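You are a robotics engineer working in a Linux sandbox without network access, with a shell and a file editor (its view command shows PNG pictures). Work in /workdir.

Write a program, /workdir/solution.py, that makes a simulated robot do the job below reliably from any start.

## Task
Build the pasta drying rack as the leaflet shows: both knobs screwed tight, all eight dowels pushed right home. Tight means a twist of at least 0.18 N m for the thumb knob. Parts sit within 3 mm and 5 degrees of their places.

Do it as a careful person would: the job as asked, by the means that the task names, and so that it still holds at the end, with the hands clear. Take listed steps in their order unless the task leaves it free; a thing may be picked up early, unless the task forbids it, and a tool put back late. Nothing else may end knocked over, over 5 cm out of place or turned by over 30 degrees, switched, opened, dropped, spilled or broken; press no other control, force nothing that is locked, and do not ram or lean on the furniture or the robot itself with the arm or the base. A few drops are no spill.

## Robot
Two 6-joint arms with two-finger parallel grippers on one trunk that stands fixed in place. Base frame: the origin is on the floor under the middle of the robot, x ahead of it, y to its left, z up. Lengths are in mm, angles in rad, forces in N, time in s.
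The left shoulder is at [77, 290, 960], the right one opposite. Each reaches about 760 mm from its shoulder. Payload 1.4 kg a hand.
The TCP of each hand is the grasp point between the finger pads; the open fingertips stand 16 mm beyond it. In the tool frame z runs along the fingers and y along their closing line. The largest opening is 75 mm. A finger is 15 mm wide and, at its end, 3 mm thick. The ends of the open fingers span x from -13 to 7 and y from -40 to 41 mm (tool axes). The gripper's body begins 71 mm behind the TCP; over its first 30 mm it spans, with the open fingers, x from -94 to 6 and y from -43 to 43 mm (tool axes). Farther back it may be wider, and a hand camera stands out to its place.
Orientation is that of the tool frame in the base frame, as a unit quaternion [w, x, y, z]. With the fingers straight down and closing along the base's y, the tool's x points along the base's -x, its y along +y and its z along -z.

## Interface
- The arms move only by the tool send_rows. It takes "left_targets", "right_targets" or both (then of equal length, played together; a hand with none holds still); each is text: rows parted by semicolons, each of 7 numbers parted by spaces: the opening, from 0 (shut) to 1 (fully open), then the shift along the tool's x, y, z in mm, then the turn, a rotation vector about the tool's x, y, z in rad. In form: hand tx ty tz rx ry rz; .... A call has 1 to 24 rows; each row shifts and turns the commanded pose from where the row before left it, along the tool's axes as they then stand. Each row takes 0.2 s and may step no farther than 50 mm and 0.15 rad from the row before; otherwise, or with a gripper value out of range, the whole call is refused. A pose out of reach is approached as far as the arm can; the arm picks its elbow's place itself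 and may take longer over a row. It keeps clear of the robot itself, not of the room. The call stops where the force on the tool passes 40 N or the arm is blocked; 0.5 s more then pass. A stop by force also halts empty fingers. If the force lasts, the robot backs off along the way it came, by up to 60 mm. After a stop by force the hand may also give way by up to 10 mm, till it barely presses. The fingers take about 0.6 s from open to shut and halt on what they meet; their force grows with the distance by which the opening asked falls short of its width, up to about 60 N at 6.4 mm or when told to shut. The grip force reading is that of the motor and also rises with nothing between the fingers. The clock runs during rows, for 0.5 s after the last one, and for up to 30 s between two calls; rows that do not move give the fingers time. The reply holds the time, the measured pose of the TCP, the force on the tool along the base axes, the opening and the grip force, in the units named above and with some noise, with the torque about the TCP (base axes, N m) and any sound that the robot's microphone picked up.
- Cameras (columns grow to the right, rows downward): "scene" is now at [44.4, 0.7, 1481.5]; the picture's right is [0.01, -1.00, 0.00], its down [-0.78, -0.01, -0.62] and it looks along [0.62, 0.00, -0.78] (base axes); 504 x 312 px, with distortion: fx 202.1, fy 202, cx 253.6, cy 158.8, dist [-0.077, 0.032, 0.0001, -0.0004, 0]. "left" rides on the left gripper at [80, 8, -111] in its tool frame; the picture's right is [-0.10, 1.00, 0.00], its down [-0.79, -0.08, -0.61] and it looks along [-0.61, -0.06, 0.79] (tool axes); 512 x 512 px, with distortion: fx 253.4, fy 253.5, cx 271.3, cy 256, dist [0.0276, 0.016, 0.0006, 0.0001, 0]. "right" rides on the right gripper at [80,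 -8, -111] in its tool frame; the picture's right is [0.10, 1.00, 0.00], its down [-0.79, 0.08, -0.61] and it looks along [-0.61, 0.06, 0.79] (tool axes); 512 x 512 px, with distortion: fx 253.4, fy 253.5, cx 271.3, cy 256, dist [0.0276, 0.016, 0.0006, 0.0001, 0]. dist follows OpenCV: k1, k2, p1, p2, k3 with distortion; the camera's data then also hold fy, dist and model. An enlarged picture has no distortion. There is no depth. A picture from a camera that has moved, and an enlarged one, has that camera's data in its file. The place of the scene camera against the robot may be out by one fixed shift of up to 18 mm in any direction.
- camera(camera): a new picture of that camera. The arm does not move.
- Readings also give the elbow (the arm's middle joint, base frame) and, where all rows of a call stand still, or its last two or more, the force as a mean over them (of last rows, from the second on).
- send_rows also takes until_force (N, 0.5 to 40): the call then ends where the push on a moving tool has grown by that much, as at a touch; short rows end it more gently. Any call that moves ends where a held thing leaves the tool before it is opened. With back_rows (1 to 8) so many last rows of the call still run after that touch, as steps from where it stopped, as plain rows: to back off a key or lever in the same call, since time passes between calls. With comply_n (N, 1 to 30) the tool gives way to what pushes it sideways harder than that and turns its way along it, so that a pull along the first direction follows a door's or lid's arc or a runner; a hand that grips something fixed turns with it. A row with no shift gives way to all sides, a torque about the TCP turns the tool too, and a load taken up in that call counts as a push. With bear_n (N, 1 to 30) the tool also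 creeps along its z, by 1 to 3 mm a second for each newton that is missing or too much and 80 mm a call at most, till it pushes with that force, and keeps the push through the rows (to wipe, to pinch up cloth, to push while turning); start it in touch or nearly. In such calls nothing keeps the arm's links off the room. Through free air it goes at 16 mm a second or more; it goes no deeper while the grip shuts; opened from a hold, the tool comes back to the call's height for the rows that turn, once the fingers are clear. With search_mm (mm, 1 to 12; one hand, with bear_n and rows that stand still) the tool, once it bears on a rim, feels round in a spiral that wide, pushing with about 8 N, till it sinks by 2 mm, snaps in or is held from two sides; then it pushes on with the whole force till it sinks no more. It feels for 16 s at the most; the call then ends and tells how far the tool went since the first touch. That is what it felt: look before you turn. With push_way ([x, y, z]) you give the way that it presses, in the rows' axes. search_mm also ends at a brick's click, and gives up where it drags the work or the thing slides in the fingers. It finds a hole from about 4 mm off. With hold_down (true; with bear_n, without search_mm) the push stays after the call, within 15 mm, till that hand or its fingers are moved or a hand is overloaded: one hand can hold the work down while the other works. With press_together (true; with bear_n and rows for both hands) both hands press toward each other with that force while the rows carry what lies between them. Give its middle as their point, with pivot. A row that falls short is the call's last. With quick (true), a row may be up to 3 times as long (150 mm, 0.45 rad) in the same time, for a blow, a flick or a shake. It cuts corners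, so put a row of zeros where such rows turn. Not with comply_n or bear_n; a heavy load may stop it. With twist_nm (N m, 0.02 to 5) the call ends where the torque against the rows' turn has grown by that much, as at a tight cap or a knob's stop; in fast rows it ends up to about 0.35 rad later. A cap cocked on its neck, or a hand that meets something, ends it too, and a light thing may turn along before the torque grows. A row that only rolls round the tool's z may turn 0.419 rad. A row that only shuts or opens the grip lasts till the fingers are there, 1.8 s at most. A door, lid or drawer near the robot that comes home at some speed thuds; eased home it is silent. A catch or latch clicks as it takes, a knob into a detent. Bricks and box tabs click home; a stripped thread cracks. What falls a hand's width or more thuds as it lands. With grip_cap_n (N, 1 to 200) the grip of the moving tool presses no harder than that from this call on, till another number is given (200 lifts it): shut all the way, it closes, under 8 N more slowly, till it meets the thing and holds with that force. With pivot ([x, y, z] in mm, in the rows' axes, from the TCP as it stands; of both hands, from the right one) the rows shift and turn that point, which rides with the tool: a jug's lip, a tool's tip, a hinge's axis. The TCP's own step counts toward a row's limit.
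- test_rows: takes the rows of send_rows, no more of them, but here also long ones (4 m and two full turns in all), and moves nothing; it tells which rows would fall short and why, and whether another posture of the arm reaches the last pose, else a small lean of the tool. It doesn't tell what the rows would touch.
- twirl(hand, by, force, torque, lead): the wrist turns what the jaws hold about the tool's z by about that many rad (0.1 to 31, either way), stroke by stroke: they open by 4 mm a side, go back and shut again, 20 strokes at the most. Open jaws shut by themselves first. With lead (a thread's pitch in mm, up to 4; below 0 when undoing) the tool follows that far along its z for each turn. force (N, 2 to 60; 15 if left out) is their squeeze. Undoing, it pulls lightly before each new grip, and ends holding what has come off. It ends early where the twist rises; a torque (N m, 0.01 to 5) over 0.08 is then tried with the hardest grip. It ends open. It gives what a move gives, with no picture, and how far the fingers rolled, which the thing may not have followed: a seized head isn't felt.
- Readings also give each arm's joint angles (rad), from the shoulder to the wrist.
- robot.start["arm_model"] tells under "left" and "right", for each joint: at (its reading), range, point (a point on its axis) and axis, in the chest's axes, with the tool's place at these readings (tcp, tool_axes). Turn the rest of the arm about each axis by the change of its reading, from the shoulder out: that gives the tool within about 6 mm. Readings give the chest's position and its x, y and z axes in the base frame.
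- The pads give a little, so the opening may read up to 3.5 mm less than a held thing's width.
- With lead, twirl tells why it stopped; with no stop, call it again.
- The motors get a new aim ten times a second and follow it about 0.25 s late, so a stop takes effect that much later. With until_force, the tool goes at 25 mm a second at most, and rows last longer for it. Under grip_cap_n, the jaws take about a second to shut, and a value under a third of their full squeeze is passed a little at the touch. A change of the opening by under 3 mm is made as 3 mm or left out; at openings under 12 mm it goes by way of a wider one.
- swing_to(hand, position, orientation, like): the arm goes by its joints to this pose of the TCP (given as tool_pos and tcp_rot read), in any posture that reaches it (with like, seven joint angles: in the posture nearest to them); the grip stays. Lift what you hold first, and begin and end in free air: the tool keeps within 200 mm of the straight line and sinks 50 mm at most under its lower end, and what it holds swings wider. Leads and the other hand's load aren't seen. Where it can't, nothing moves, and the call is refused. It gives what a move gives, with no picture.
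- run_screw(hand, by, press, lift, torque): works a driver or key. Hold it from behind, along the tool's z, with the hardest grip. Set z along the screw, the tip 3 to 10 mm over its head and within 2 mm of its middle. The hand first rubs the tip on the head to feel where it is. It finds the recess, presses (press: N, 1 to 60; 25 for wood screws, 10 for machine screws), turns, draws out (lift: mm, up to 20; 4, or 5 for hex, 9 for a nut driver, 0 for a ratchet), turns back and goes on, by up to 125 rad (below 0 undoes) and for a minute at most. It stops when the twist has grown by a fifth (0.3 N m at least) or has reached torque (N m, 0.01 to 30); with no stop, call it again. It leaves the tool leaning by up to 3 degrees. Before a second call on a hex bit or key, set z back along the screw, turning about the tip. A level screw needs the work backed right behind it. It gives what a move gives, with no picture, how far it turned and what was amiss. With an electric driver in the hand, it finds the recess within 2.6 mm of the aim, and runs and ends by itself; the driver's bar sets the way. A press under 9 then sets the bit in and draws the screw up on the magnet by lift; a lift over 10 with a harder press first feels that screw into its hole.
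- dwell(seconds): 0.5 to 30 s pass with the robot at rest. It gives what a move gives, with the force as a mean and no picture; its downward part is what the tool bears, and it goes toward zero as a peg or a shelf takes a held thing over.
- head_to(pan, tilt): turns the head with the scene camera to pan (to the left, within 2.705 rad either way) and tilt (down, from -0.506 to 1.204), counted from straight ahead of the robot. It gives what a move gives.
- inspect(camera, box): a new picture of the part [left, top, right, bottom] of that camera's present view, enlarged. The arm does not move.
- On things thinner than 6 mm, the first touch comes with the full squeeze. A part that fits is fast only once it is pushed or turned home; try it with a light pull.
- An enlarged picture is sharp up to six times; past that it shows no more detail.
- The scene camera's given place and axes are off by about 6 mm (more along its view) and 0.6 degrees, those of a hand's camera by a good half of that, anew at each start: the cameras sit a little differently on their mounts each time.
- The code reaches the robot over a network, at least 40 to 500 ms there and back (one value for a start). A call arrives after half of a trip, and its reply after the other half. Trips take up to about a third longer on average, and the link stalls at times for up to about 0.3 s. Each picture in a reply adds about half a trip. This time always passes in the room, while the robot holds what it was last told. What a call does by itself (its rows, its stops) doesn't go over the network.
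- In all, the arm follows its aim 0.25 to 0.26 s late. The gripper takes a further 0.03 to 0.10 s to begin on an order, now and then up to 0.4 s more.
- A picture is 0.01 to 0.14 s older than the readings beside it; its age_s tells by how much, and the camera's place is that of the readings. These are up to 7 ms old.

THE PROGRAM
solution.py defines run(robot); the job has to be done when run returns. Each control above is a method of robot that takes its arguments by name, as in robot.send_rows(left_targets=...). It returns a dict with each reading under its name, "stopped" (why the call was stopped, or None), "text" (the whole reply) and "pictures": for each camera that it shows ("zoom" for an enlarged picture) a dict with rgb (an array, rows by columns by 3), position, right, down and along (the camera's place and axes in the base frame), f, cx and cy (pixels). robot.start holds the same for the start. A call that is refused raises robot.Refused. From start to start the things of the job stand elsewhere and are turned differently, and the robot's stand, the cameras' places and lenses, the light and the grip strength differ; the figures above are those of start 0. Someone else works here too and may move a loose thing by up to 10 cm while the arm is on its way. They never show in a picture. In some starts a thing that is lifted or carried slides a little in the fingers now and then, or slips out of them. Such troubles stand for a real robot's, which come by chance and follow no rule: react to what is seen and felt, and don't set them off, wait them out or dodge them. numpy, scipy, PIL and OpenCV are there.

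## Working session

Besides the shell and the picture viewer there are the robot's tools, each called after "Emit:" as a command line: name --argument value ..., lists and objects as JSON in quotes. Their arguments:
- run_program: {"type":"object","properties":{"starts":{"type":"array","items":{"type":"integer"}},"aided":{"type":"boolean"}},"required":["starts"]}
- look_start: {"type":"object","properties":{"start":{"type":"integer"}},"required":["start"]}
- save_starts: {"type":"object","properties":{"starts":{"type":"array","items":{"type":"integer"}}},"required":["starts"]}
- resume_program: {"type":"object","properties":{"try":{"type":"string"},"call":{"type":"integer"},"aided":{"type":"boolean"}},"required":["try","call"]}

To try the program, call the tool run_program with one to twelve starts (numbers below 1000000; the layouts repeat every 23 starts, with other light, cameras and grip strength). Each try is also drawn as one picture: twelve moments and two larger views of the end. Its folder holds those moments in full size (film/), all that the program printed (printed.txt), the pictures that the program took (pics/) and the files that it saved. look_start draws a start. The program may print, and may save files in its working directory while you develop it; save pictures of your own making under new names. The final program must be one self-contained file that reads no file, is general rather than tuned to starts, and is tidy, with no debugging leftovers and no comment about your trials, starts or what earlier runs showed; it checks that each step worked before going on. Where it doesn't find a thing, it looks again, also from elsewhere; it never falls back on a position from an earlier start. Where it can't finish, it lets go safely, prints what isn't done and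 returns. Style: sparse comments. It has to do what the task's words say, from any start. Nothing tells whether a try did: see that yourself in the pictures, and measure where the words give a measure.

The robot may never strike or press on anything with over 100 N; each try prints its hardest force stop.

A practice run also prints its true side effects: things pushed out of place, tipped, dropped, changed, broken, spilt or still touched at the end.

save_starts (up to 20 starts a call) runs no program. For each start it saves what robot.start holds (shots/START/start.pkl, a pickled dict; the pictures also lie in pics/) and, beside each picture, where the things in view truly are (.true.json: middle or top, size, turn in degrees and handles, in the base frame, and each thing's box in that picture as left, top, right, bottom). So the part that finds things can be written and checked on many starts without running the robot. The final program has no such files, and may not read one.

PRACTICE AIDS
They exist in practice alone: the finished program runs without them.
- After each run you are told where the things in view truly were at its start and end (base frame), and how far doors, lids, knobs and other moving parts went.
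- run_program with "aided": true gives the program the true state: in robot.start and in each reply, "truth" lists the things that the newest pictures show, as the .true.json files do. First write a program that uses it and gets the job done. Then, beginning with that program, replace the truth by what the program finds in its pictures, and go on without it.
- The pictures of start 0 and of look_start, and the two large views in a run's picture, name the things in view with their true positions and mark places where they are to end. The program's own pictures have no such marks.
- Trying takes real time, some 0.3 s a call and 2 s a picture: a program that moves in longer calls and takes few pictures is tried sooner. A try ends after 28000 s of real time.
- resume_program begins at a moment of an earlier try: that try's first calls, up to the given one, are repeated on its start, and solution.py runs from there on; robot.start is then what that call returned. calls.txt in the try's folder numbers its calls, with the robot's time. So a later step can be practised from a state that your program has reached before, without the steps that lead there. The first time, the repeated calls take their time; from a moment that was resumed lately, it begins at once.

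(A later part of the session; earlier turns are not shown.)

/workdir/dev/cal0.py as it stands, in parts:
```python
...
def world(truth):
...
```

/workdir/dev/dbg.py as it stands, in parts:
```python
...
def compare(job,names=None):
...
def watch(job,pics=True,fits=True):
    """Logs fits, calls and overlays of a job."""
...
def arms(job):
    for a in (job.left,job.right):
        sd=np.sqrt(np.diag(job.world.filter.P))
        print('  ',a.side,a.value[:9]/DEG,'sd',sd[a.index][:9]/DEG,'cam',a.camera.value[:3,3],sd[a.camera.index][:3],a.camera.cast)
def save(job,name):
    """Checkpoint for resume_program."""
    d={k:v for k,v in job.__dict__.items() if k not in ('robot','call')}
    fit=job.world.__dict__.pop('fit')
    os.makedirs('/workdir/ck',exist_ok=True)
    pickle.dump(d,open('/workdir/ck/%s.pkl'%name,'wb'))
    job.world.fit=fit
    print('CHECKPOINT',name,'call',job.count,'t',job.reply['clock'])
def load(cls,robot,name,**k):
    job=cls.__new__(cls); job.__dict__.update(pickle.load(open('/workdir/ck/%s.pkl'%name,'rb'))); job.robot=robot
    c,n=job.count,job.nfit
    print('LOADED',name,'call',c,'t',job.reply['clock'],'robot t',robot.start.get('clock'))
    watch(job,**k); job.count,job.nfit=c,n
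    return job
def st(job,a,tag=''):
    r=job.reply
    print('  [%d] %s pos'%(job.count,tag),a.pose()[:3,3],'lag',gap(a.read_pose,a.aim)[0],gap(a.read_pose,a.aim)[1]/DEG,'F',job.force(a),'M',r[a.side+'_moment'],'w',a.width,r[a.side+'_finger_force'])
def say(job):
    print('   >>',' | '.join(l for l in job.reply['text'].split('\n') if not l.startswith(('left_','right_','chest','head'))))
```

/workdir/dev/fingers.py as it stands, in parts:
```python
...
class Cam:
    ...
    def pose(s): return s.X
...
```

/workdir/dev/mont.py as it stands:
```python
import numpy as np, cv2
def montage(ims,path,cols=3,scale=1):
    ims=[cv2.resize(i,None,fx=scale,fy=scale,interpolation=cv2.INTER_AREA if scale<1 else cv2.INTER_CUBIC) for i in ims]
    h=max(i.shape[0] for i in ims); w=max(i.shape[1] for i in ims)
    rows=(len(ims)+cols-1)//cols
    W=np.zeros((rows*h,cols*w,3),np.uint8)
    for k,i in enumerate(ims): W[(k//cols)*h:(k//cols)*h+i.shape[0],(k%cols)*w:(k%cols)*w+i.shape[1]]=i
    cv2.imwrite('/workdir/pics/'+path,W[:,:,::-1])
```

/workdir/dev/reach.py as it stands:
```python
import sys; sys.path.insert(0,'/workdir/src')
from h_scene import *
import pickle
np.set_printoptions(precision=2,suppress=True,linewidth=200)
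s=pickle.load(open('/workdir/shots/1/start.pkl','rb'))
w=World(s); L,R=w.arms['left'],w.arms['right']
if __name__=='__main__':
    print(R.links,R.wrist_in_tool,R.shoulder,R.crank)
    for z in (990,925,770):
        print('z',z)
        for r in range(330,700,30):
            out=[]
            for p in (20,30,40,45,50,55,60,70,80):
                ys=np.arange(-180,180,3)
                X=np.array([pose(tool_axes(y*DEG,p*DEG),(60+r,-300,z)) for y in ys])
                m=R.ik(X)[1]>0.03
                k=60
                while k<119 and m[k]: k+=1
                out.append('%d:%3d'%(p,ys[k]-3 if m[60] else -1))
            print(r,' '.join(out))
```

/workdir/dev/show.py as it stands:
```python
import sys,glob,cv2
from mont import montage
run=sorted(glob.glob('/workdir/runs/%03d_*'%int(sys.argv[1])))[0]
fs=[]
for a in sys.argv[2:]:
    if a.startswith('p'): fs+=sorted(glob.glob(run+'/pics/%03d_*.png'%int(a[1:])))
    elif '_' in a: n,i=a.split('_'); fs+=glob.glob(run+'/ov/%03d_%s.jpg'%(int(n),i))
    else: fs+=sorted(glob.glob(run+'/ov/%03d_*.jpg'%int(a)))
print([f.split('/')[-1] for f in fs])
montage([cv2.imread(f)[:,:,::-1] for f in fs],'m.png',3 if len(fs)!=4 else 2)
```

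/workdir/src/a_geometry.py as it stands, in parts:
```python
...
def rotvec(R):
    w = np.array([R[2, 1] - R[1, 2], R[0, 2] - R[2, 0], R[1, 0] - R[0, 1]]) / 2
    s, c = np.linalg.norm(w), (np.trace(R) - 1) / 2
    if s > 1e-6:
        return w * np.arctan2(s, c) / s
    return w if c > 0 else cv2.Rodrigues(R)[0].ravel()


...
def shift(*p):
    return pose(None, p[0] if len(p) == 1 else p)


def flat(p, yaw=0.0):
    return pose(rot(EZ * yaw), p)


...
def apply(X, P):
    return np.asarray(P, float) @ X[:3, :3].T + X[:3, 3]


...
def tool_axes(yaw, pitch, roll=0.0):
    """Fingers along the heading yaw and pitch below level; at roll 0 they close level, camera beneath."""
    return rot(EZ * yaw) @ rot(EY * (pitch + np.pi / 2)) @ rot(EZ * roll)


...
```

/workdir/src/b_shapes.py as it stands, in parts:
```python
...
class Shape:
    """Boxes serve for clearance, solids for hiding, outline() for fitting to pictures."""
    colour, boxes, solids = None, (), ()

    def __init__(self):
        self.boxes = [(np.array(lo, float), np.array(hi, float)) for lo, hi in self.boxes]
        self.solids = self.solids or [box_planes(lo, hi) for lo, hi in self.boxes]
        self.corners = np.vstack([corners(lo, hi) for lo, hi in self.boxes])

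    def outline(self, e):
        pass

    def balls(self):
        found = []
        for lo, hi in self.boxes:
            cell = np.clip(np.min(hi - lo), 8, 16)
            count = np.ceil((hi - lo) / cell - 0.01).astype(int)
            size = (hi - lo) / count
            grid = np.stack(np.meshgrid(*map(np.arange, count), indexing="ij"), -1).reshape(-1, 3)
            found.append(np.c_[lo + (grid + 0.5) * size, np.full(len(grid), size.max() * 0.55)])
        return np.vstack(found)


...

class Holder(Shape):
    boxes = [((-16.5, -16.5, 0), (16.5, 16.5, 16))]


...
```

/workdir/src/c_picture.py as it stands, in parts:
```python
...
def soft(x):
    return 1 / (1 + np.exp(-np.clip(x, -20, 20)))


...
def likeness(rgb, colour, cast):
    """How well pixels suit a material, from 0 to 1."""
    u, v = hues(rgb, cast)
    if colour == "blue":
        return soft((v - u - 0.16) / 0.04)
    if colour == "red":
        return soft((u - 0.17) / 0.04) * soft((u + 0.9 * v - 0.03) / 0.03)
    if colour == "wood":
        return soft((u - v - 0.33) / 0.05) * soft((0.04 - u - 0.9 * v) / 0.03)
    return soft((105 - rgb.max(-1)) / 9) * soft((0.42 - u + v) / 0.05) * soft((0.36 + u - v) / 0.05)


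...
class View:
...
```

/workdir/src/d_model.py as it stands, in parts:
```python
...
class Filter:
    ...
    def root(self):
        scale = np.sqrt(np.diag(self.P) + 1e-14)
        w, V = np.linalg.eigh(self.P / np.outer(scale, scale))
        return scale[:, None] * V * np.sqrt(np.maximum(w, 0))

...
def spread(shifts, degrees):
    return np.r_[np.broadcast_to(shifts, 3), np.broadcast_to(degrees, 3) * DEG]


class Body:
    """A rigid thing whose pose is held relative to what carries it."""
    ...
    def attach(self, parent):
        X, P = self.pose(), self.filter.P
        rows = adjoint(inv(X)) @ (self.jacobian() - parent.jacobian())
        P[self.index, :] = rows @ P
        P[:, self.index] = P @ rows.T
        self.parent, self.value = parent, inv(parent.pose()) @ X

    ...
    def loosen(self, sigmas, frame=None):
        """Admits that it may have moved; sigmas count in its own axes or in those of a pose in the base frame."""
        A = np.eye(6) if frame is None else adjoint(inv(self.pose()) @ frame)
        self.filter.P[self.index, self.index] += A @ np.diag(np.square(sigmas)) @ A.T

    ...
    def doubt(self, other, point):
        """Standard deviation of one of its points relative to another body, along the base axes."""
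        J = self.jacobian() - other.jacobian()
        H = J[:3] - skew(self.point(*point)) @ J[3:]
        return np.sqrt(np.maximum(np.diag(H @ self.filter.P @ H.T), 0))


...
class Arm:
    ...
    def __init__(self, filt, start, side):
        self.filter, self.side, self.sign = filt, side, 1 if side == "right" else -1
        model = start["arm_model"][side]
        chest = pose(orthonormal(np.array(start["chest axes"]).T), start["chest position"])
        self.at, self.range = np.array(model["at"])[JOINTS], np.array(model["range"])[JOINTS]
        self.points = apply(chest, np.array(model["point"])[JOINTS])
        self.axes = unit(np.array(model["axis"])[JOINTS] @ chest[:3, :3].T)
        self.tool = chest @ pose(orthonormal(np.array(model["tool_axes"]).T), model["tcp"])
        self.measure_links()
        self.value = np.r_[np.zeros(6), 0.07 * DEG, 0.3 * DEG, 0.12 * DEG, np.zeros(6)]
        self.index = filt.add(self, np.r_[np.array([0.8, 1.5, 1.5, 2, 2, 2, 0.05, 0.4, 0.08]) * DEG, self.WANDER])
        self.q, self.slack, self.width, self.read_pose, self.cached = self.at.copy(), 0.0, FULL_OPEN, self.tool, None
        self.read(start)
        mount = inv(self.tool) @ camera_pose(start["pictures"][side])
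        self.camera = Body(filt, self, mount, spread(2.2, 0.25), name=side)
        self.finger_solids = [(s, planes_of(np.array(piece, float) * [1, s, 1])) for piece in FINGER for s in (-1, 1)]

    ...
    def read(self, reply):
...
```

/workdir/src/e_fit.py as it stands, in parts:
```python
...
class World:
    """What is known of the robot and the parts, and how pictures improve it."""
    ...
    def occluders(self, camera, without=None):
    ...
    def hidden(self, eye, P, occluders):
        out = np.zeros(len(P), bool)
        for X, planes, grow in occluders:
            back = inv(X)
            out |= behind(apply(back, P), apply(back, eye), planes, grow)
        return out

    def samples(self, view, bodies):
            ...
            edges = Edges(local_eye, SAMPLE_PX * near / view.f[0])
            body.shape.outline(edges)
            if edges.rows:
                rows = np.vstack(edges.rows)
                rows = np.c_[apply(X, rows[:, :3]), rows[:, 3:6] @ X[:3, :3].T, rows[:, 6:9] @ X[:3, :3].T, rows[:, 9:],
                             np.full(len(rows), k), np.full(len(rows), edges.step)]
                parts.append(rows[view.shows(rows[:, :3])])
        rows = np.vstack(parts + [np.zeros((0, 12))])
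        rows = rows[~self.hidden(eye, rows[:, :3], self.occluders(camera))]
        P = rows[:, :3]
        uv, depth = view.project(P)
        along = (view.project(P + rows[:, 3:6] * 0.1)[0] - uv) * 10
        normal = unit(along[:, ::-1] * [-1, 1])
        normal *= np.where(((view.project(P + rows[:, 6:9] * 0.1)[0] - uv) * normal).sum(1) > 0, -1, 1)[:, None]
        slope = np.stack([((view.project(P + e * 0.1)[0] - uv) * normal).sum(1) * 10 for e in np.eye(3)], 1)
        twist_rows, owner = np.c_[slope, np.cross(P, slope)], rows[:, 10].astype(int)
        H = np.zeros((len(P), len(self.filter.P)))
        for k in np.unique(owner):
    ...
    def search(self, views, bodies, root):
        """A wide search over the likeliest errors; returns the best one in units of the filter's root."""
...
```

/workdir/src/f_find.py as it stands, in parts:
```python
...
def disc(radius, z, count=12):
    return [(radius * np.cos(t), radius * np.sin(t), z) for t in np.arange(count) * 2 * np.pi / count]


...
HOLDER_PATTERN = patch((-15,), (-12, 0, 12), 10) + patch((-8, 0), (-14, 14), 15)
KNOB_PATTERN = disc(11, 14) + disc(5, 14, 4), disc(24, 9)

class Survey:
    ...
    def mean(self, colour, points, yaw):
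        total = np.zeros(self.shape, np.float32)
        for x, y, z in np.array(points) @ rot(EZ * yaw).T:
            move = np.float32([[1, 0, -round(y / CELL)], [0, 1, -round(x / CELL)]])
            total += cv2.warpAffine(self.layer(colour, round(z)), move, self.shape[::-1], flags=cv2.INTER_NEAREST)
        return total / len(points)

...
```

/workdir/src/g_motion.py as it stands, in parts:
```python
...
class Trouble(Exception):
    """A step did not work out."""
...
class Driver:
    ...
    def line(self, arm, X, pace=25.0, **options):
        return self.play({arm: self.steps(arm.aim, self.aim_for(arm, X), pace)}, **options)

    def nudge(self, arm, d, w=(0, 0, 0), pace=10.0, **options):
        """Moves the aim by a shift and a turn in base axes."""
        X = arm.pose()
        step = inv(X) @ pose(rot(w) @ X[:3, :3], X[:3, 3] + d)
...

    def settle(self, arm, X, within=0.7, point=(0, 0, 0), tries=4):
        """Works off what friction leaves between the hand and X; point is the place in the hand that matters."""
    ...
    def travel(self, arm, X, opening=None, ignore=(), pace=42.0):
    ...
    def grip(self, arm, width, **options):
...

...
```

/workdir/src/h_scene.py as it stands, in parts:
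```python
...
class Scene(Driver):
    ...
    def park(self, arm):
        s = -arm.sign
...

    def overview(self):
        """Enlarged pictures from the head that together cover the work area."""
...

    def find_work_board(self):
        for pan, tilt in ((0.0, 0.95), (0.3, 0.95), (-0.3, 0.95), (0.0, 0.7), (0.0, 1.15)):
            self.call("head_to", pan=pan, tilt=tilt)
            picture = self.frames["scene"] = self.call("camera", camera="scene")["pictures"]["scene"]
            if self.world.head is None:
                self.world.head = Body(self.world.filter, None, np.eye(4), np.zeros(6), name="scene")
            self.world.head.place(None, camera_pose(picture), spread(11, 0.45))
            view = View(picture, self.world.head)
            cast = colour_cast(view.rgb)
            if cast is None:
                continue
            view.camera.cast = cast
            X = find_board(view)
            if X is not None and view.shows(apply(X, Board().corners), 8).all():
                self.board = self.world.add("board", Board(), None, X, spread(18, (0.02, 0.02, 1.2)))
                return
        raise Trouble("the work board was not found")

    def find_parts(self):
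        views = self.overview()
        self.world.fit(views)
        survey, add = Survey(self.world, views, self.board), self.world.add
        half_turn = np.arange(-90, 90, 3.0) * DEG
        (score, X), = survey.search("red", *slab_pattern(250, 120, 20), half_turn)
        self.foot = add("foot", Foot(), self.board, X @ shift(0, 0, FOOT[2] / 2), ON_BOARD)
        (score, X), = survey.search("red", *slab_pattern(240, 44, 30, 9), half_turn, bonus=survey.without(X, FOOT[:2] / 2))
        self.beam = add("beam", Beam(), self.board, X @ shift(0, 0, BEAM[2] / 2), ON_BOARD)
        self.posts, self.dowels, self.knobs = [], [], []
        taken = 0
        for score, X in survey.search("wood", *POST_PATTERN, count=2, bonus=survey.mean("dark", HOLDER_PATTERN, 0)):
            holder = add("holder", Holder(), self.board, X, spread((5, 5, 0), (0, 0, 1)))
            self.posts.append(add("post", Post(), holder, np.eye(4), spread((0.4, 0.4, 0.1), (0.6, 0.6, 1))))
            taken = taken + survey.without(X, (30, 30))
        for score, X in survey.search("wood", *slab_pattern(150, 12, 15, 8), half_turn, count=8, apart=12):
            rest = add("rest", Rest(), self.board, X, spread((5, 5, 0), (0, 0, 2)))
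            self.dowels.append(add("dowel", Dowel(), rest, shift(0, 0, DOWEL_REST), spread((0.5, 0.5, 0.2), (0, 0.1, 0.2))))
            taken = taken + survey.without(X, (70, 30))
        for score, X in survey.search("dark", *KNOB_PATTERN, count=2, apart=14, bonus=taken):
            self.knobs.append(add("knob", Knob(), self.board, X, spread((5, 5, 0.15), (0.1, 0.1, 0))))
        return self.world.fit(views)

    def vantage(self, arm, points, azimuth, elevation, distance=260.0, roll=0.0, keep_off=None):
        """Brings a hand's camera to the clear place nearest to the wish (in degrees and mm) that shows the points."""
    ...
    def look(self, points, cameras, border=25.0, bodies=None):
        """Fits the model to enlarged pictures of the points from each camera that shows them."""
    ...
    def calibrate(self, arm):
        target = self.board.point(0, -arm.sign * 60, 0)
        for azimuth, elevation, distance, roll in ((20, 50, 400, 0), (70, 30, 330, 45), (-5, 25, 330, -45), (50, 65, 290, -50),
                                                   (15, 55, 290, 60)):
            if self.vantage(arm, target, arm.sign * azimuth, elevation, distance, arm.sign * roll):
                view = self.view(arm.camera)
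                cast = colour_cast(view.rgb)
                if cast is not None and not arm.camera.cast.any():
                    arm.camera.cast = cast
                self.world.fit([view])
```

View /workdir/pics/m.png

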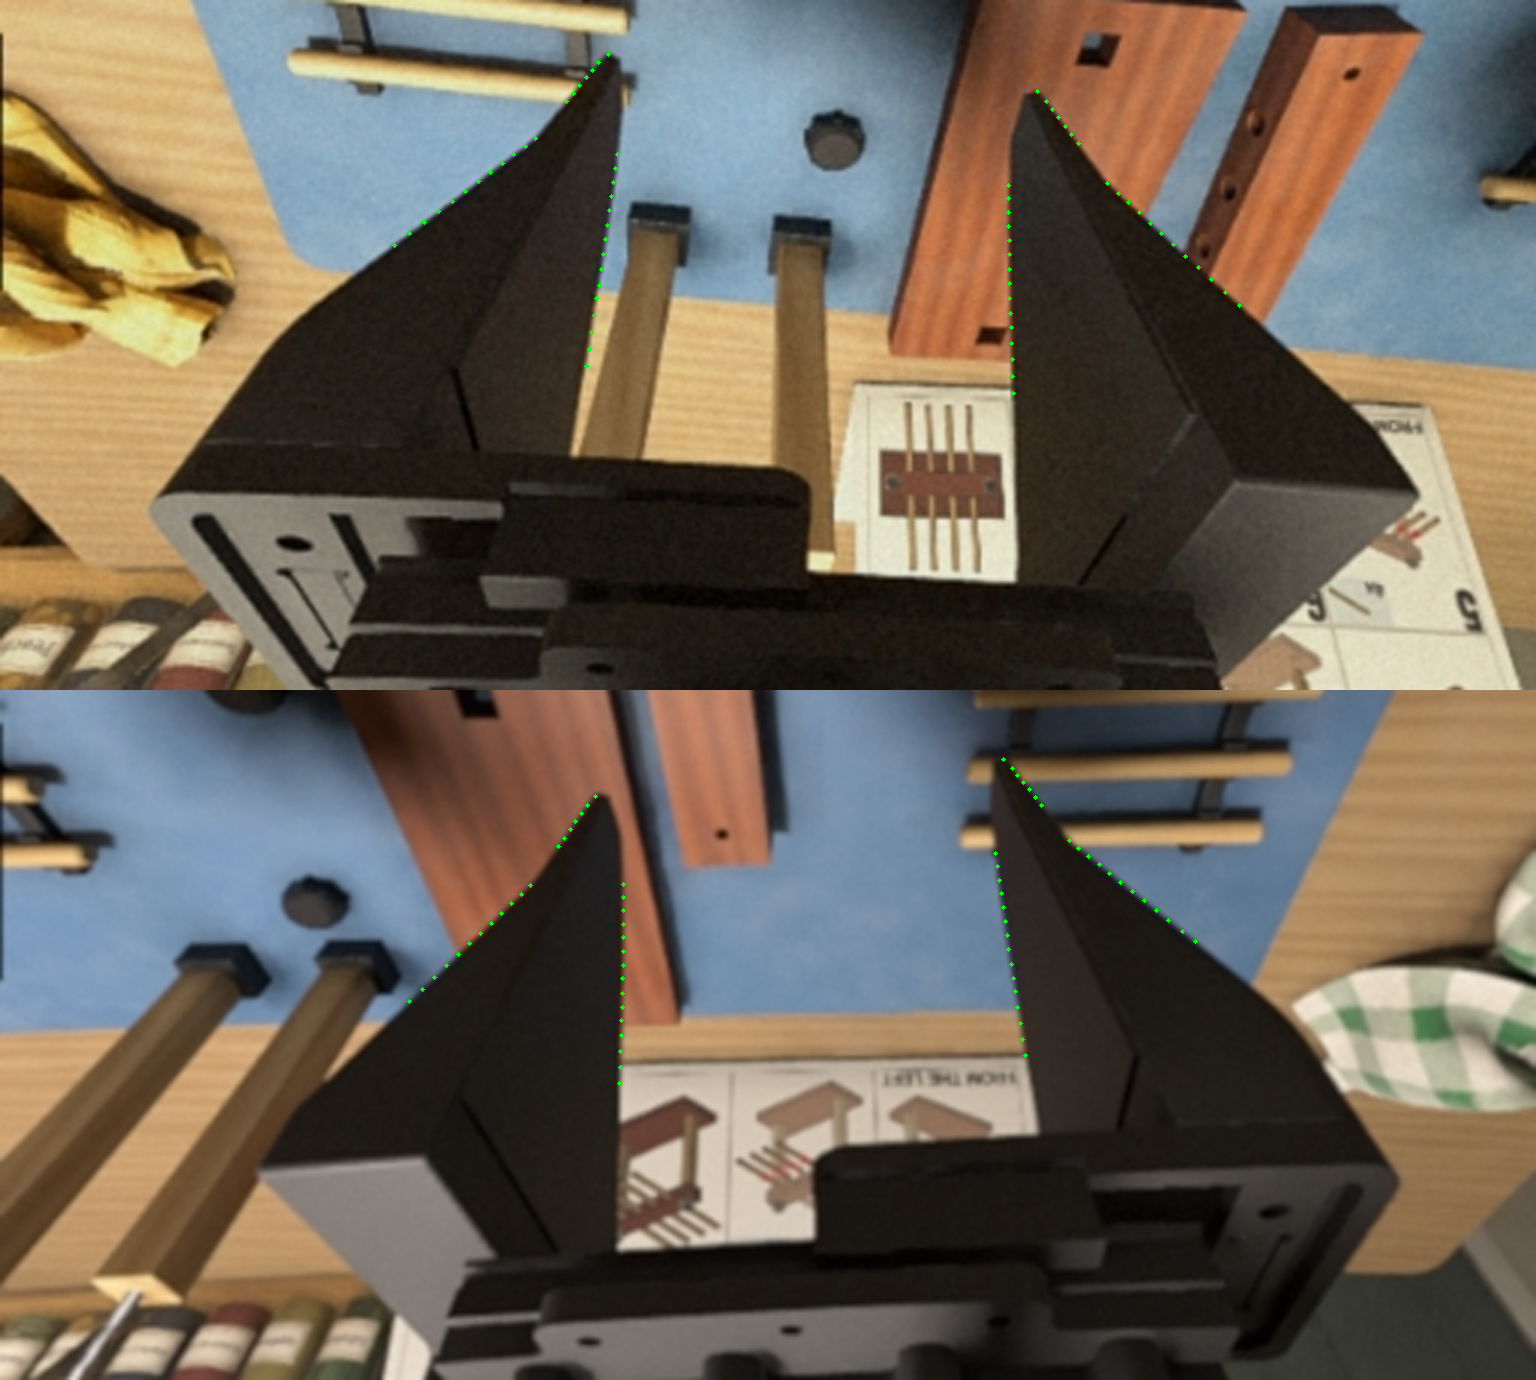

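```bash
cd /workdir; cat > dev/ed.py <<'E'
def sub(f,a,b,n=1):
    f=f if '/' in f else __import__('glob').glob('/workdir/src/%s_*.py'%f)[0]
    s=open(f).read(); assert a in s,(f,a); open(f,'w').write(s.replace(a,b,n))
E
cd dev; python3 - <<'E'
from ed import sub
sub('b','''    colour, boxes, solids = None, (), ()''','''    colour, boxes, solids, exposed = None, (), (), False''')
sub('b','''class Holder(Shape):''','''class Fingers(Shape):
    """The open fingers as their own camera sees them, in the tool frame."""
    colour, exposed = "dark", True
    boxes = [((-30, -40, -40), (6, 40, 16))]

    def outline(self, e):
        for s in (-1, 1):
            for a, b, inward in (((8.55, 39.3, 8.7), (8.55, 41.9, -6), -s * EY), ((8.55, 43.5, -15), (8.55, 53.85, -40), -s * EY),
                                 ((-10.4, 37.13, 7), (-32.9, 37.13, -26), EX)):
                e.line(np.multiply(a, (1, s, 1)), np.multiply(b, (1, s, 1)), inward, 0.05)


class Holder(Shape):''')
sub('e','''        rows = rows[~self.hidden(eye, rows[:, :3], self.occluders(camera))]
''','''        if not bodies[0].shape.exposed:
            rows = rows[~self.hidden(eye, rows[:, :3], self.occluders(camera))]
''')
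sub('d','mount, spread(2.2, 0.25), name=side)','mount, spread((2.1, 2.1, 3.7), 0.25), name=side)\n        self.fingers = Body(filt, self, np.eye(4), spread(0.25, 0), Fingers(), "fingers")')
sub('c','''    return soft((105 - rgb.max(-1)) / 9) * soft((0.42 - u + v) / 0.05) * soft((0.36 + u - v) / 0.05)''','''    if colour == "grey":
        return soft((0.2 - u + v) / 0.04) * soft((0.16 + u - v) / 0.04)
    return soft((105 - rgb.max(-1)) / 9) * soft((0.42 - u + v) / 0.05) * soft((0.36 + u - v) / 0.05)''')
sub('f','KNOB_PATTERN = disc(11, 14) + disc(5, 14, 4), disc(24, 9)','KNOB_PATTERN = disc(13, 10), disc(24, 9)\nKNOB_TOP = disc(7, 16, 6)')
sub('h','''count=2, apart=14, bonus=taken):''','''count=2, apart=14, bonus=taken + 0.5 * plain):''')
sub('h','''        for score, X in survey.search("dark", *KNOB''','''        plain = np.maximum(survey.mean("grey", KNOB_TOP, 0), survey.mean("dark", KNOB_TOP, 0))
        for score, X in survey.search("dark", *KNOB''')
sub('h','''        return self.world.fit(views)
''','''        for body in self.world.bodies:
            if body.shape.colour and body is not self.board:
                self.world.fit(views, [body])
''')
sub('h','spread(11, 0.45)','spread((11, 11, 14), 0.45)')
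sub('h','''                self.world.fit([view])
''','''                self.world.fit([view], [arm.fingers])
                self.world.fit([view])
''')
E
cd ..; cat > src/i_hand.py <<'E'
from h_scene import *

JOSTLED = spread((1.5, 1.5, 0), (0, 0, 1))
IN_GRIP = spread((0.6, 2.5, 0.6), (1.5, 1, 2))
SLIDES = spread((0.5, 0.05, 0.5), (0.1, 0.6, 0.1))


class Handler(Scene):
    """Grips parts and brings them to their places."""

    def margin(self, arm, poses):
        return arm.ik(np.array(poses))[1].min()

    def pick(self, arm, body, grip, opening, width, pins, back=45.0):
        """Takes a body with the tool at the pose grip of its frame; pins are its points that end midway between the pads."""
        self.travel(arm, body.pose() @ grip @ shift(0, 0, -back), opening)
        body.loosen(JOSTLED, flat(body.point()))
        report = self.look(apply(body.pose(), body.shape.corners), [arm.camera], 15)
        if report.get(body, (0, 0))[0] < 0.6:
            raise Trouble(f"the {body.name} is not where it was")
        X = body.pose() @ grip
        self.line(arm, X @ shift(0, 0, -20))
        self.line(arm, X, 10)
        self.settle(arm, X, 1.0)
        self.grip(arm, 0)
        if not width - 4.5 < arm.width < width + 2:
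            raise Trouble(f"the {body.name} is not in the fingers")
        body.attach(arm)
        body.loosen(IN_GRIP, arm.pose())
        for point in pins:
            body.pin(np.array(point, float), EY, 0.0, 0.25)

    def hand_for(self, arm, body, X):
        """The tool pose that puts a held body at X."""
        return X @ inv(body.pose()) @ arm.pose()
E
cat > solution.py <<'E'
import sys; sys.path.insert(0,'/workdir/dev')
from dbg import *
def run(robot):
    j=Handler(robot); watch(j)
    j.park(j.left); j.park(j.right)
    j.find_work_board(); j.find_parts(); compare(j)
    for a in (j.left,j.right):
        j.calibrate(a); j.park(a)
    arms(j)
    j.world.fit(j.overview()); compare(j)
    save(j,'cal7')
    a=j.right
    post=min(j.posts,key=lambda p:p.point()[1])
    G=pose(tool_axes(0,45*DEG),(-3,0,165))
    j.pick(a,post,G,50,24,[(0,0,165),(0,0,20),(20,0,165)]); st(j,a,'gripped')
    j.nudge(a,EZ*70,pace=15); st(j,a,'lifted')
    sock=lambda: j.foot.pose()@shift(100,0,FOOT[2]/2-TENON)
    j.travel(a,j.hand_for(a,post,sock()@shift(0,0,50)))
    pts=lambda: np.array([apply(sock(),(0,0,TENON)),post.point()])
    j.vantage(j.left,pts(),-70,25,230)
    cams=[j.left.camera,a.camera,j.world.head]
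    post.loosen(SLIDES*3,a.pose())
    j.look([post.point(),post.point(0,0,200)],cams); compare(j,['post','foot'])
    j.line(a,j.hand_for(a,post,sock()@shift(0,0,TENON+5)),10)
    for k in range(3):
        j.look(pts(),cams,20)
        print('rel',(inv(sock())@post.pose())[:3,3],rotvec((inv(sock())@post.pose())[:3,:3])/DEG,post.doubt(j.foot,(0,0,0)))
        j.settle(a,j.hand_for(a,post,sock()@shift(0,0,TENON+3)),0.4,apply(post.value,(0,0,0)))
        print('rel',(inv(sock())@post.pose())[:3,3],rotvec((inv(sock())@post.pose())[:3,:3])/DEG)
    save(j,'post7')
    for k in range(14):
        j.nudge(a,-EZ*2.5); st(j,a); say(j)
        print('rel',(inv(sock())@post.pose())[:3,3],rotvec((inv(sock())@post.pose())[:3,:3])/DEG)
    post.loosen(SLIDES*3,a.pose()); j.foot.loosen(JOSTLED)
    j.look(pts(),cams,20);print('rel',(inv(sock())@post.pose())[:3,3],rotvec((inv(sock())@post.pose())[:3,:3])/DEG)
E
```

```text
(no output)
```

Emit:
run_program --starts '[7]' --aided true

```text
start 7: the program ran to its end; ended at 97 s after 67 calls; force stops 0; side effects: pasta post is still touched; picture: runs/012_start7/film.png
truly, at the start (base frame, mm): pasta rack foot middle [460.0, 38.0, 762.0], turned -90.0 degrees; pasta rack post middle [541.0, -91.0, 864.0], turned -90.0 degrees; pasta rack post middle [541.0, -171.0, 864.0], turned -90.0 degrees; pasta rack beam middle [459.0, 193.0, 767.0], turned -90.0 degrees; drying dowel middle [323.0, 337.0, 766.0], turned -180.0 degrees; drying dowel middle [363.0, 338.0, 766.0], turned -180.0 degrees; drying dowel middle [403.0, 338.0, 766.0], turned -180.0 degrees; drying dowel middle [443.0, 338.0, 766.0], turned -180.0 degrees; drying dowel middle [327.0, -263.0, 766.0], turned -180.0 degrees; drying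 dowel middle [367.0, -262.0, 766.0], turned -180.0 degrees; drying dowel middle [407.0, -262.0, 766.0], turned -180.0 degrees; drying dowel middle [447.0, -262.0, 766.0], turned -180.0 degrees; thumb knob middle [445.0, -124.0, 760.0], turned 164.0 degrees; thumb knob middle [303.0, -111.0, 760.0], turned -24.0 degrees; blue work board middle [440.0, 38.0, 754.0], turned -90.0 degrees
truly, at the end (base frame, mm): pasta rack foot middle [460.0, 38.0, 762.0], turned -90.0 degrees; pasta rack post middle [541.0, -91.0, 864.0], turned -90.0 degrees; pasta rack post middle [565.0, 39.0, 884.0], turned -91.0 degrees; pasta rack beam middle [459.0, 193.0, 767.0], turned -90.0 degrees; drying dowel middle [323.0, 337.0, 766.0], turned -180.0 degrees; drying dowel middle [363.0, 338.0, 766.0], turned -180.0 degrees; drying dowel middle [403.0, 338.0, 766.0], turned -180.0 degrees; drying dowel middle [443.0, 338.0, 766.0], turned -180.0 degrees; drying dowel middle [327.0, -263.0, 766.0], turned -180.0 degrees; drying dowel middle [367.0, -262.0, 766.0], turned -180.0 degrees; drying dowel middle [407.0, -262.0, 766.0], turned -180.0 degrees; drying dowel middle [447.0, -262.0, 766.0], turned -180.0 degrees; thumb knob middle [445.0, -124.0, 760.0], turned 164.0 degrees; thumb knob middle [303.0, -111.0, 760.0], turned -24.0 degrees; blue work board middle [440.0, 38.0, 754.0], turned -90.0 degrees; pasta rack leaflet middle [753.0, 162.0, 873.0], turned -97.0 degrees
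618]
rel [ 3.44  1.86 18.8 ] [ 0.75 -0.78 -0.33]
  [58]  pos [562.71  27.64 939.27] lag [ 2.34 -1.08 -6.53] [-0.02 -0.02 -0.33] F [4.2 4.7 5.1] M [-0.14, 0.35, -0.02] w 23.5 51.2
   >> clock: 87.5 | right joints allow a turn about the tool's z of: [1.396, -2.618]
rel [ 5.45  2.05 18.62] [ 0.85 -1.04 -0.4 ]
  [59]  pos [562.31  27.58 938.86] lag [ 2.74 -0.95 -8.63] [-0.12  0.09 -0.37] F [-4.4 -3.4  2.6] M [-0.12, 0.32, 0.0] w 23.5 51.2
   >> clock: 88.6 | right joints allow a turn about the tool's z of: [1.396, -2.618]
rel [ 5.36  2.31 18.23] [ 0.97 -1.14 -0.36]
  [60]  pos [562.4   27.3  939.06] lag [  2.63  -0.63 -11.33] [-0.17  0.19 -0.27] F [2.2 4.  4.7] M [-0.14, 0.34, 0.01] w 23.5 51.2
   >> clock: 89.9 | right joints allow a turn about the tool's z of: [1.396, -2.618]
rel [ 5.75  2.16 18.44] [ 1.02 -1.25 -0.46]
  [61]  pos [562.08  26.83 938.94] lag [  2.92  -0.11 -13.73] [-0.27  0.45 -0.31] F [2.8 3.4 5.9] M [-0.13, 0.34, 0.0] w 23.5 51.1
   >> clock: 91.0 | right joints allow a turn about the tool's z of: [1.396, -2.618]
rel [ 6.16  2.02 18.36] [ 1.13 -1.5  -0.42]
  [62]  pos [562.28  26.95 938.73] lag [  2.7   -0.19 -16.03] [-0.38  0.6  -0.35] F [1.7 2.9 5.1] M [-0.15, 0.36, 0.0] w 23.5 51.1
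   >> clock: 92.1 | right joints allow a turn about the tool's z of: [1.396, -2.618]
rel [ 6.78  2.48 18.17] [ 1.25 -1.65 -0.38]
  [63]  pos [562.99  27.26 939.02] lag [  1.97  -0.48 -18.83] [-0.48  0.97 -0.39] F [7.3 7.8 7.9] M [-0.19, 0.42, -0.01] w 23.5 50.3
   >> clock: 93.3 | right joints allow a turn about the tool's z of: [1.396, -2.618]
rel [ 8.52  3.11 18.52] [ 1.36 -2.01 -0.34]
  [64]  pos [562.53  28.69 938.01] lag [  2.43  -1.88 -20.33] [-0.39  0.97 -0.61] F [-5.5 -4.8  4.2] M [-0.14, 0.36, 0.07] w 23.5 50.8
   >> clock: 94.4 | right joints allow a turn about the tool's z of: [1.396, -2.618]
rel [ 8.02  4.31 17.5 ] [ 1.27 -2.   -0.13]
  [65]  pos [563.7   27.87 937.9 ] lag [  1.18  -1.07 -22.73] [-0.43  1.22 -0.5 ] F [0.  2.1 7.2] M [-0.2, 0.41, -0.01] w 23.5 50.8
   >> clock: 95.5 | right joints allow a turn about the tool's z of: [1.396, -2.618]
rel [ 9.94  3.63 17.45] [ 1.32 -2.26 -0.23]
  [66]  pos [564.2   28.07 937.79] lag [  0.62  -1.26 -25.13] [-0.58  1.58 -0.43] F [0.8 2.6 7.2] M [-0.23, 0.44, -0.02] w 23.5 51.0
   >> clock: 96.6 | right joints allow a turn about the tool's z of: [1.396, -2.618]
rel [11.46  4.28 17.41] [ 1.47 -2.62 -0.3 ]
  fit32 [67] l6 t=97 (0.2s) s=2.2 fo:0.74/131 po:0.96/156
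rel [ 6.09  2.97 18.96] [ 1.13 -1.09 -0.69]
```

```bash
cd /workdir; cat runs/012*/printed.txt | tail -n +16
```

```text
  est-true: foot [ -2.9 -14.9   5.3] beam [ -2.8 -14.5   5.3] post [ -1.8 -16.    5.3] post [ -2.4 -15.6   5.3] dowel [ -2.4 -11.9   5.3] dowel [ -2.4 -12.7   5.3] dowel [ -2.2 -12.3   5.3] dowel [ -2.5 -12.5   5.3] dowel [ -3.4 -17.5   5.3] dowel [ -2.9 -17.9   5.3] dowel [ -2.9 -18.2   5.3] dowel [ -3.3 -18.3   5.3] knob [ -2.3 -15.3   5.8] knob [ -3.7 -14.7   5.8]
  fit16 [9] l1 t=16 (0.0s) s=0.7 fi:0.65/39
  fit17 [9] l1 t=16 (0.2s) s=2.7 bo:1.00/85 fo:0.89/108 be:0.96/95 po:0.93/49 po:1.00/25 do:1.00/12 do:0.66/19 do:0.59/22 do:0.88/16 do:0.89/19 do:0.69/28 do:0.93/27 do:0.90/25 kn:0.96/20 kn:0.99/22
  fit18 [11] l1 t=19 (0.0s) s=0.2 fi:0.60/39
  fit19 [11] l1 t=19 (0.2s) s=1.8 bo:0.92/46 fo:0.95/99 be:0.93/162 po:0.98/20 po:0.94/29 do:0.81/14 do:0.84/12 do:0.74/5 do:0.90/12 do:0.92/12 do:0.92/12 do:0.84/12 kn:0.76/15 kn:0.77/18
  fit20 [14] r1 t=26 (0.0s) s=0.5 fi:0.66/41
  fit21 [14] r1 t=26 (0.4s) s=2.4 bo:0.97/78 fo:0.98/107 be:0.94/102 po:0.91/17 po:0.86/45 do:0.92/13 do:0.77/22 do:0.66/22 do:0.85/21 do:0.40/7 do:0.66/26 do:0.68/24 do:0.80/21 kn:0.93/23 kn:0.66/14
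  fit22 [16] r1 t=30 (0.0s) s=0.2 fi:0.58/41
  fit23 [16] r1 t=30 (0.2s) s=5.1 bo:0.90/50 fo:1.00/96 be:0.84/99 po:0.98/33 po:0.95/35 do:0.85/13 do:0.67/8 do:0.78/9 do:0.77/8 do:0.83/15 do:0.88/15 kn:0.86/33
  fit24 [18] r1 t=34 (0.0s) s=0.2 fi:0.53/41
  fit25 [18] r1 t=34 (0.2s) s=4.2 bo:0.86/33 fo:0.98/116 be:1.00/71 po:0.89/15 po:0.96/39 do:0.60/5 do:0.88/43 do:0.92/26 kn:0.81/10 kn:0.97/21
   left [ 1.79 -0.31  0.9  -2.74  0.6   2.59  0.06  0.53  0.07] sd [0.27 0.27 0.55 0.51 0.17 0.33 0.04 0.26 0.06] cam [  81.39    8.53 -112.94] [0.62 0.59 0.51] [ 0.07 -0.03]
   right [-1.04  0.2   0.11  0.57  1.16  0.72  0.03  0.03  0.25] sd [0.24 0.28 0.56 0.55 0.15 0.31 0.03 0.24 0.06] cam [  79.35   -6.57 -108.17] [0.58 0.42 0.66] [ 0.04 -0.02]
  fit26 [22] s2+s2+s2 t=38 (0.3s) s=0.9 bo:1.00/293 fo:0.98/178 be:0.89/231 po:0.95/35 po:0.93/35 do:0.87/60 do:0.90/61 do:0.89/62 do:0.92/59 do:0.89/60 do:0.71/61 do:0.91/59 do:0.85/57 kn:0.80/42 kn:0.87/44
  est-true: foot [  3.  -11.6   1.2] beam [  6.1 -11.    1.4] post [ -0.8 -14.3   1.3] post [  0.6 -14.2   1.3] dowel [ 9.2 -5.9  1.4] dowel [ 9.4 -8.1  1.4] dowel [ 9.6 -8.5  1.3] dowel [ 9.2 -7.2  1.4] dowel [ -3.3 -11.6   1.3] dowel [ -2.9 -14.3   1.4] dowel [ -2.8 -13.8   1.3] dowel [ -3.3 -13.    1.4] knob [  0.3 -11.9   1.8] knob [-0.6 -8.7  1.9]
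CHECKPOINT cal7 call 22 t 38.4
  fit27 [24] r2 t=44 (0.1s) s=2.8 bo:0.99/52 fo:0.83/11 po:0.99/133 po:0.96/191
  [31] gripped pos [ 536.59 -183.95  917.56] lag [ 1.4  -1.36  0.92] [-0.31 -0.28 -0.17] F [3.99 1.52 1.04] M [0.01, 0.09, 0.0] w 23.5 51.0
  [32] lifted pos [ 534.29 -184.18  977.95] lag [ 2.72 -0.06 10.42] [ 0.17 -1.3  -0.1 ] F [-1.1 -0.2 -2.9] M [0.07, -0.07, 0.0] w 23.5 50.6
  fit28 [36] l2+r1 t=62 (0.2s) s=4.7 bo:0.97/44 fo:0.99/45 be:0.80/5 po:0.93/233 po:0.94/121 do:0.84/19 kn:0.94/24
  est-true: foot [ 3.8 -9.   2.5] post [  3.8 -10.8   3.1] post [  0.9 -11.5   2.6]
  fit29 [38] l6 t=65 (0.1s) s=2.7 fo:0.82/100 po:0.95/158 po:0.81/15
rel [-6.   -3.02 19.42] [-0.6   0.72  0.48] [0.22 0.61 0.32]
rel [-0.24  0.56 20.69] [-0.26  0.22 -0.01]
  fit30 [43] l6 t=70 (0.2s) s=1.9 fo:0.69/108 po:0.98/155 po:0.42/12
rel [ 0.54  0.07 21.31] [-0.3   0.12 -0.1 ] [0.25 0.66 0.36]
rel [ 1.28 -1.56 21.57] [-0.33 -0.27 -0.19]
  fit31 [48] l6 t=76 (0.2s) s=1.7 fo:0.53/108 po:0.97/152 po:0.15/12
rel [ 1.4  -2.7  21.69] [-0.51 -0.28 -0.17] [0.26 0.69 0.38]
rel [-0.15 -1.35 19.61] [-0.01  0.09 -0.11]
CHECKPOINT post7 call 52 t 80.8
  [53]  pos [561.63  27.43 942.73] lag [ 2.63 -0.19  2.57] [ 0.49 -0.79 -0.37] F [1.6 1.  0.6] M [-0.02, 0.02, 0.02] w 23.5 50.6
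   >> clock: 81.9 | right joints allow a turn about the tool's z of: [1.396, -2.618]
rel [ 2.19  0.25 22.  ] [ 0.3  -0.27 -0.24]
  [54]  pos [561.44  28.09 940.41] lag [ 2.86 -0.73  2.37] [ 0.34 -0.68 -0.31] F [6.1 5.  2.9] M [-0.04, 0.13, 0.01] w 23.5 51.1
   >> clock: 83.2 | right joints allow a turn about the tool's z of: [1.396, -2.618]
rel [ 2.29  1.37 19.69] [ 0.46 -0.38 -0.3 ]
  [55]  pos [561.14  28.12 940.09] lag [ 3.19 -0.69  0.17] [ 0.24 -0.68 -0.35] F [3.6 3.6 2.4] M [-0.11, 0.19, 0.0] w 23.5 50.9
   >> clock: 84.3 | right joints allow a turn about the tool's z of: [1.396, -2.618]
rel [ 1.99  1.74 19.38] [ 0.58 -0.38 -0.26]
  [56]  pos [561.22  27.45 939.79] lag [ 3.12  0.05 -2.03] [ 0.13 -0.53 -0.4 ] F [3.6 4.1 4. ] M [-0.1, 0.24, 0.02] w 23.5 51.0
   >> clock: 85.4 | right joints allow a turn about the tool's z of: [1.396, -2.618]
rel [ 2.5   1.4  19.09] [ 0.69 -0.53 -0.22]
  [57]  pos [561.43  27.77 939.48] lag [ 2.94 -0.21 -4.23] [ 0.09 -0.27 -0.29] F [3.9 3.4 3.3] M [-0.08, 0.15, 0.04] w 23.5 51.3
   >> clock: 86.4 | right joints allow a turn about the tool's z of: [1.396, -2.618]
rel [ 3.44  1.86 18.8 ] [ 0.75 -0.78 -0.33]
  [58]  pos [562.71  27.64 939.27] lag [ 2.34 -1.08 -6.53] [-0.02 -0.02 -0.33] F [4.2 4.7 5.1] M [-0.14, 0.35, -0.02] w 23.5 51.2
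   >> clock: 87.5 | right joints allow a turn about the tool's z of: [1.396, -2.618]
rel [ 5.45  2.05 18.62] [ 0.85 -1.04 -0.4 ]
  [59]  pos [562.31  27.58 938.86] lag [ 2.74 -0.95 -8.63] [-0.12  0.09 -0.37] F [-4.4 -3.4  2.6] M [-0.12, 0.32, 0.0] w 23.5 51.2
   >> clock: 88.6 | right joints allow a turn about the tool's z of: [1.396, -2.618]
rel [ 5.36  2.31 18.23] [ 0.97 -1.14 -0.36]
  [60]  pos [562.4   27.3  939.06] lag [  2.63  -0.63 -11.33] [-0.17  0.19 -0.27] F [2.2 4.  4.7] M [-0.14, 0.34, 0.01] w 23.5 51.2
   >> clock: 89.9 | right joints allow a turn about the tool's z of: [1.396, -2.618]
rel [ 5.75  2.16 18.44] [ 1.02 -1.25 -0.46]
  [61]  pos [562.08  26.83 938.94] lag [  2.92  -0.11 -13.73] [-0.27  0.45 -0.31] F [2.8 3.4 5.9] M [-0.13, 0.34, 0.0] w 23.5 51.1
   >> clock: 91.0 | right joints allow a turn about the tool's z of: [1.396, -2.618]
rel [ 6.16  2.02 18.36] [ 1.13 -1.5  -0.42]
  [62]  pos [562.28  26.95 938.73] lag [  2.7   -0.19 -16.03] [-0.38  0.6  -0.35] F [1.7 2.9 5.1] M [-0.15, 0.36, 0.0] w 23.5 51.1
   >> clock: 92.1 | right joints allow a turn about the tool's z of: [1.396, -2.618]
rel [ 6.78  2.48 18.17] [ 1.25 -1.65 -0.38]
  [63]  pos [562.99  27.26 939.02] lag [  1.97  -0.48 -18.83] [-0.48  0.97 -0.39] F [7.3 7.8 7.9] M [-0.19, 0.42, -0.01] w 23.5 50.3
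   >> clock: 93.3 | right joints allow a turn about the tool's z of: [1.396, -2.618]
rel [ 8.52  3.11 18.52] [ 1.36 -2.01 -0.34]
  [64]  pos [562.53  28.69 938.01] lag [  2.43  -1.88 -20.33] [-0.39  0.97 -0.61] F [-5.5 -4.8  4.2] M [-0.14, 0.36, 0.07] w 23.5 50.8
   >> clock: 94.4 | right joints allow a turn about the tool's z of: [1.396, -2.618]
rel [ 8.02  4.31 17.5 ] [ 1.27 -2.   -0.13]
  [65]  pos [563.7   27.87 937.9 ] lag [  1.18  -1.07 -22.73] [-0.43  1.22 -0.5 ] F [0.  2.1 7.2] M [-0.2, 0.41, -0.01] w 23.5 50.8
   >> clock: 95.5 | right joints allow a turn about the tool's z of: [1.396, -2.618]
rel [ 9.94  3.63 17.45] [ 1.32 -2.26 -0.23]
  [66]  pos [564.2   28.07 937.79] lag [  0.62  -1.26 -25.13] [-0.58  1.58 -0.43] F [0.8 2.6 7.2] M [-0.23, 0.44, -0.02] w 23.5 51.0
   >> clock: 96.6 | right joints allow a turn about the tool's z of: [1.396, -2.618]
rel [11.46  4.28 17.41] [ 1.47 -2.62 -0.3 ]
  fit32 [67] l6 t=97 (0.2s) s=2.2 fo:0.74/131 po:0.96/156
rel [ 6.09  2.97 18.96] [ 1.13 -1.09 -0.69]
```

```bash
cd /workdir/dev; python3 show.py 12 16 22 28 29 31
```

```text
['016_0.jpg', '022_0.jpg', '028_0.jpg', '028_1.jpg', '029_0.jpg', '031_0.jpg']
```

View /workdir/pics/m.png

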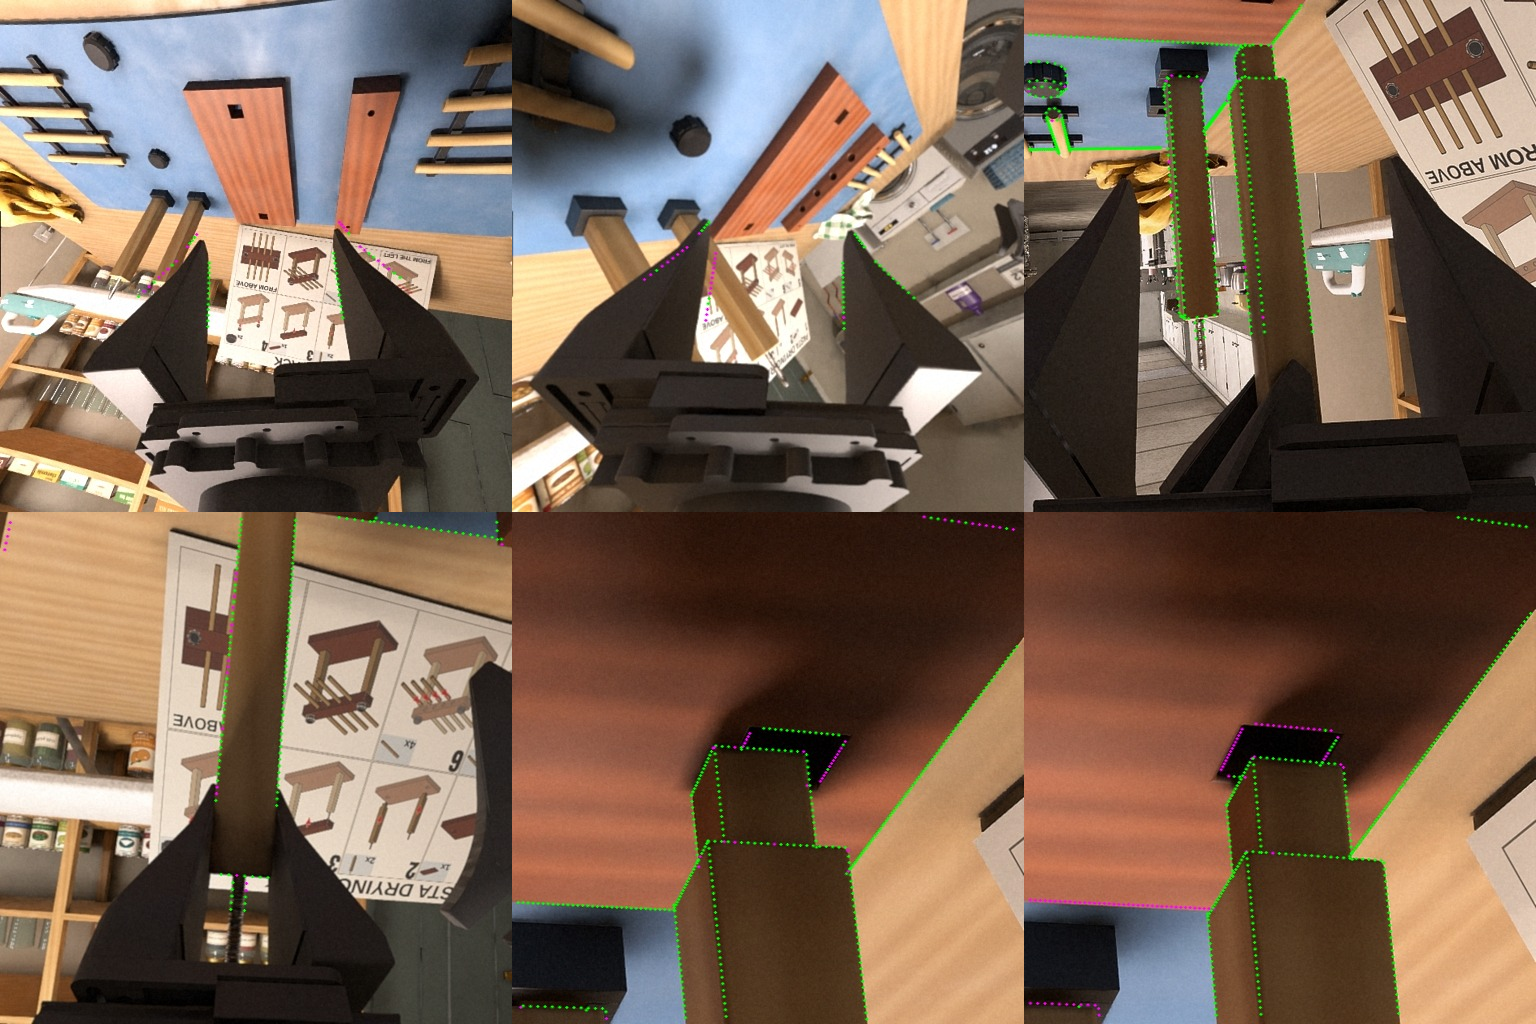

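```bash
cd /workdir/dev; ls ../runs/012_start7/pics | tail -12 | tr '\n' ' '; python3 - <<'E'
from reach import *
from mont import montage
import glob
fs=sorted(glob.glob('/workdir/runs/012_start7/pics/*zoom*.png'))[-4:]
ims=[(np.clip((cv2.imread(f)[150:400,130:380,::-1]/120.)**.55,0,1)*255).astype(np.uint8) for f in fs]
montage(ims,'m.png',2,3)
for k in (7,3,5,1):
    s=pickle.load(open('/workdir/shots/%d/start.pkl'%k,'rb'))
    w=World(s)
    for a in w.arms.values():
        v=View(s['pictures'][a.side],a.camera)
        z=w.search([v],[a.fingers],w.filter.root())
        print(k,a.side,np.linalg.norm(z),w.fit([v],[a.fingers]).values(),a.camera.value[:3,3])
E
```

```text
044_zoom.json 044_zoom.png 045_zoom.json 045_zoom.png 047_zoom.json 047_zoom.png 053_zoom.json 053_zoom.png 059_zoom.json 059_zoom.png 082_zoom.json 082_zoom.png 7 left 1.9527407369402203 dict_values([(np.float64(0.9767144708798698), np.float64(40.76348552039643))]) [  84.06    9.34 -108.96]
7 right 0.3654149478090194 dict_values([(np.float64(0.5662437319359405), np.float64(41.32770467358376))]) [  80.28   -7.34 -110.87]
3 left 1.808004406505173 dict_values([(np.float64(0.9751343504008818), np.float64(40.21612208496073))]) [  84.25   10.95 -113.34]
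3 right 1.3901751266499422 dict_values([(np.float64(1.0), np.float64(41.234265367280074))]) [  77.81   -8.51 -107.47]
5 left 1.7666869603332245 dict_values([(np.float64(1.0), np.float64(40.254238319828744))]) [  83.24   10.22 -111.6 ]
5 right 1.949162405959701 dict_values([(np.float64(1.0), np.float64(40.02272768925456))]) [  81.66   -3.93 -112.25]
1 left 1.0109699128025635 dict_values([(np.float64(0.9825650825792258), np.float64(40.9057439793255))]) [  77.27    6.61 -109.92]
1 right 0.7204942695832878 dict_values([(np.float64(0.9807693274368902), np.float64(40.008606634899266))]) [  83.04   -8.34 -113.78]
```

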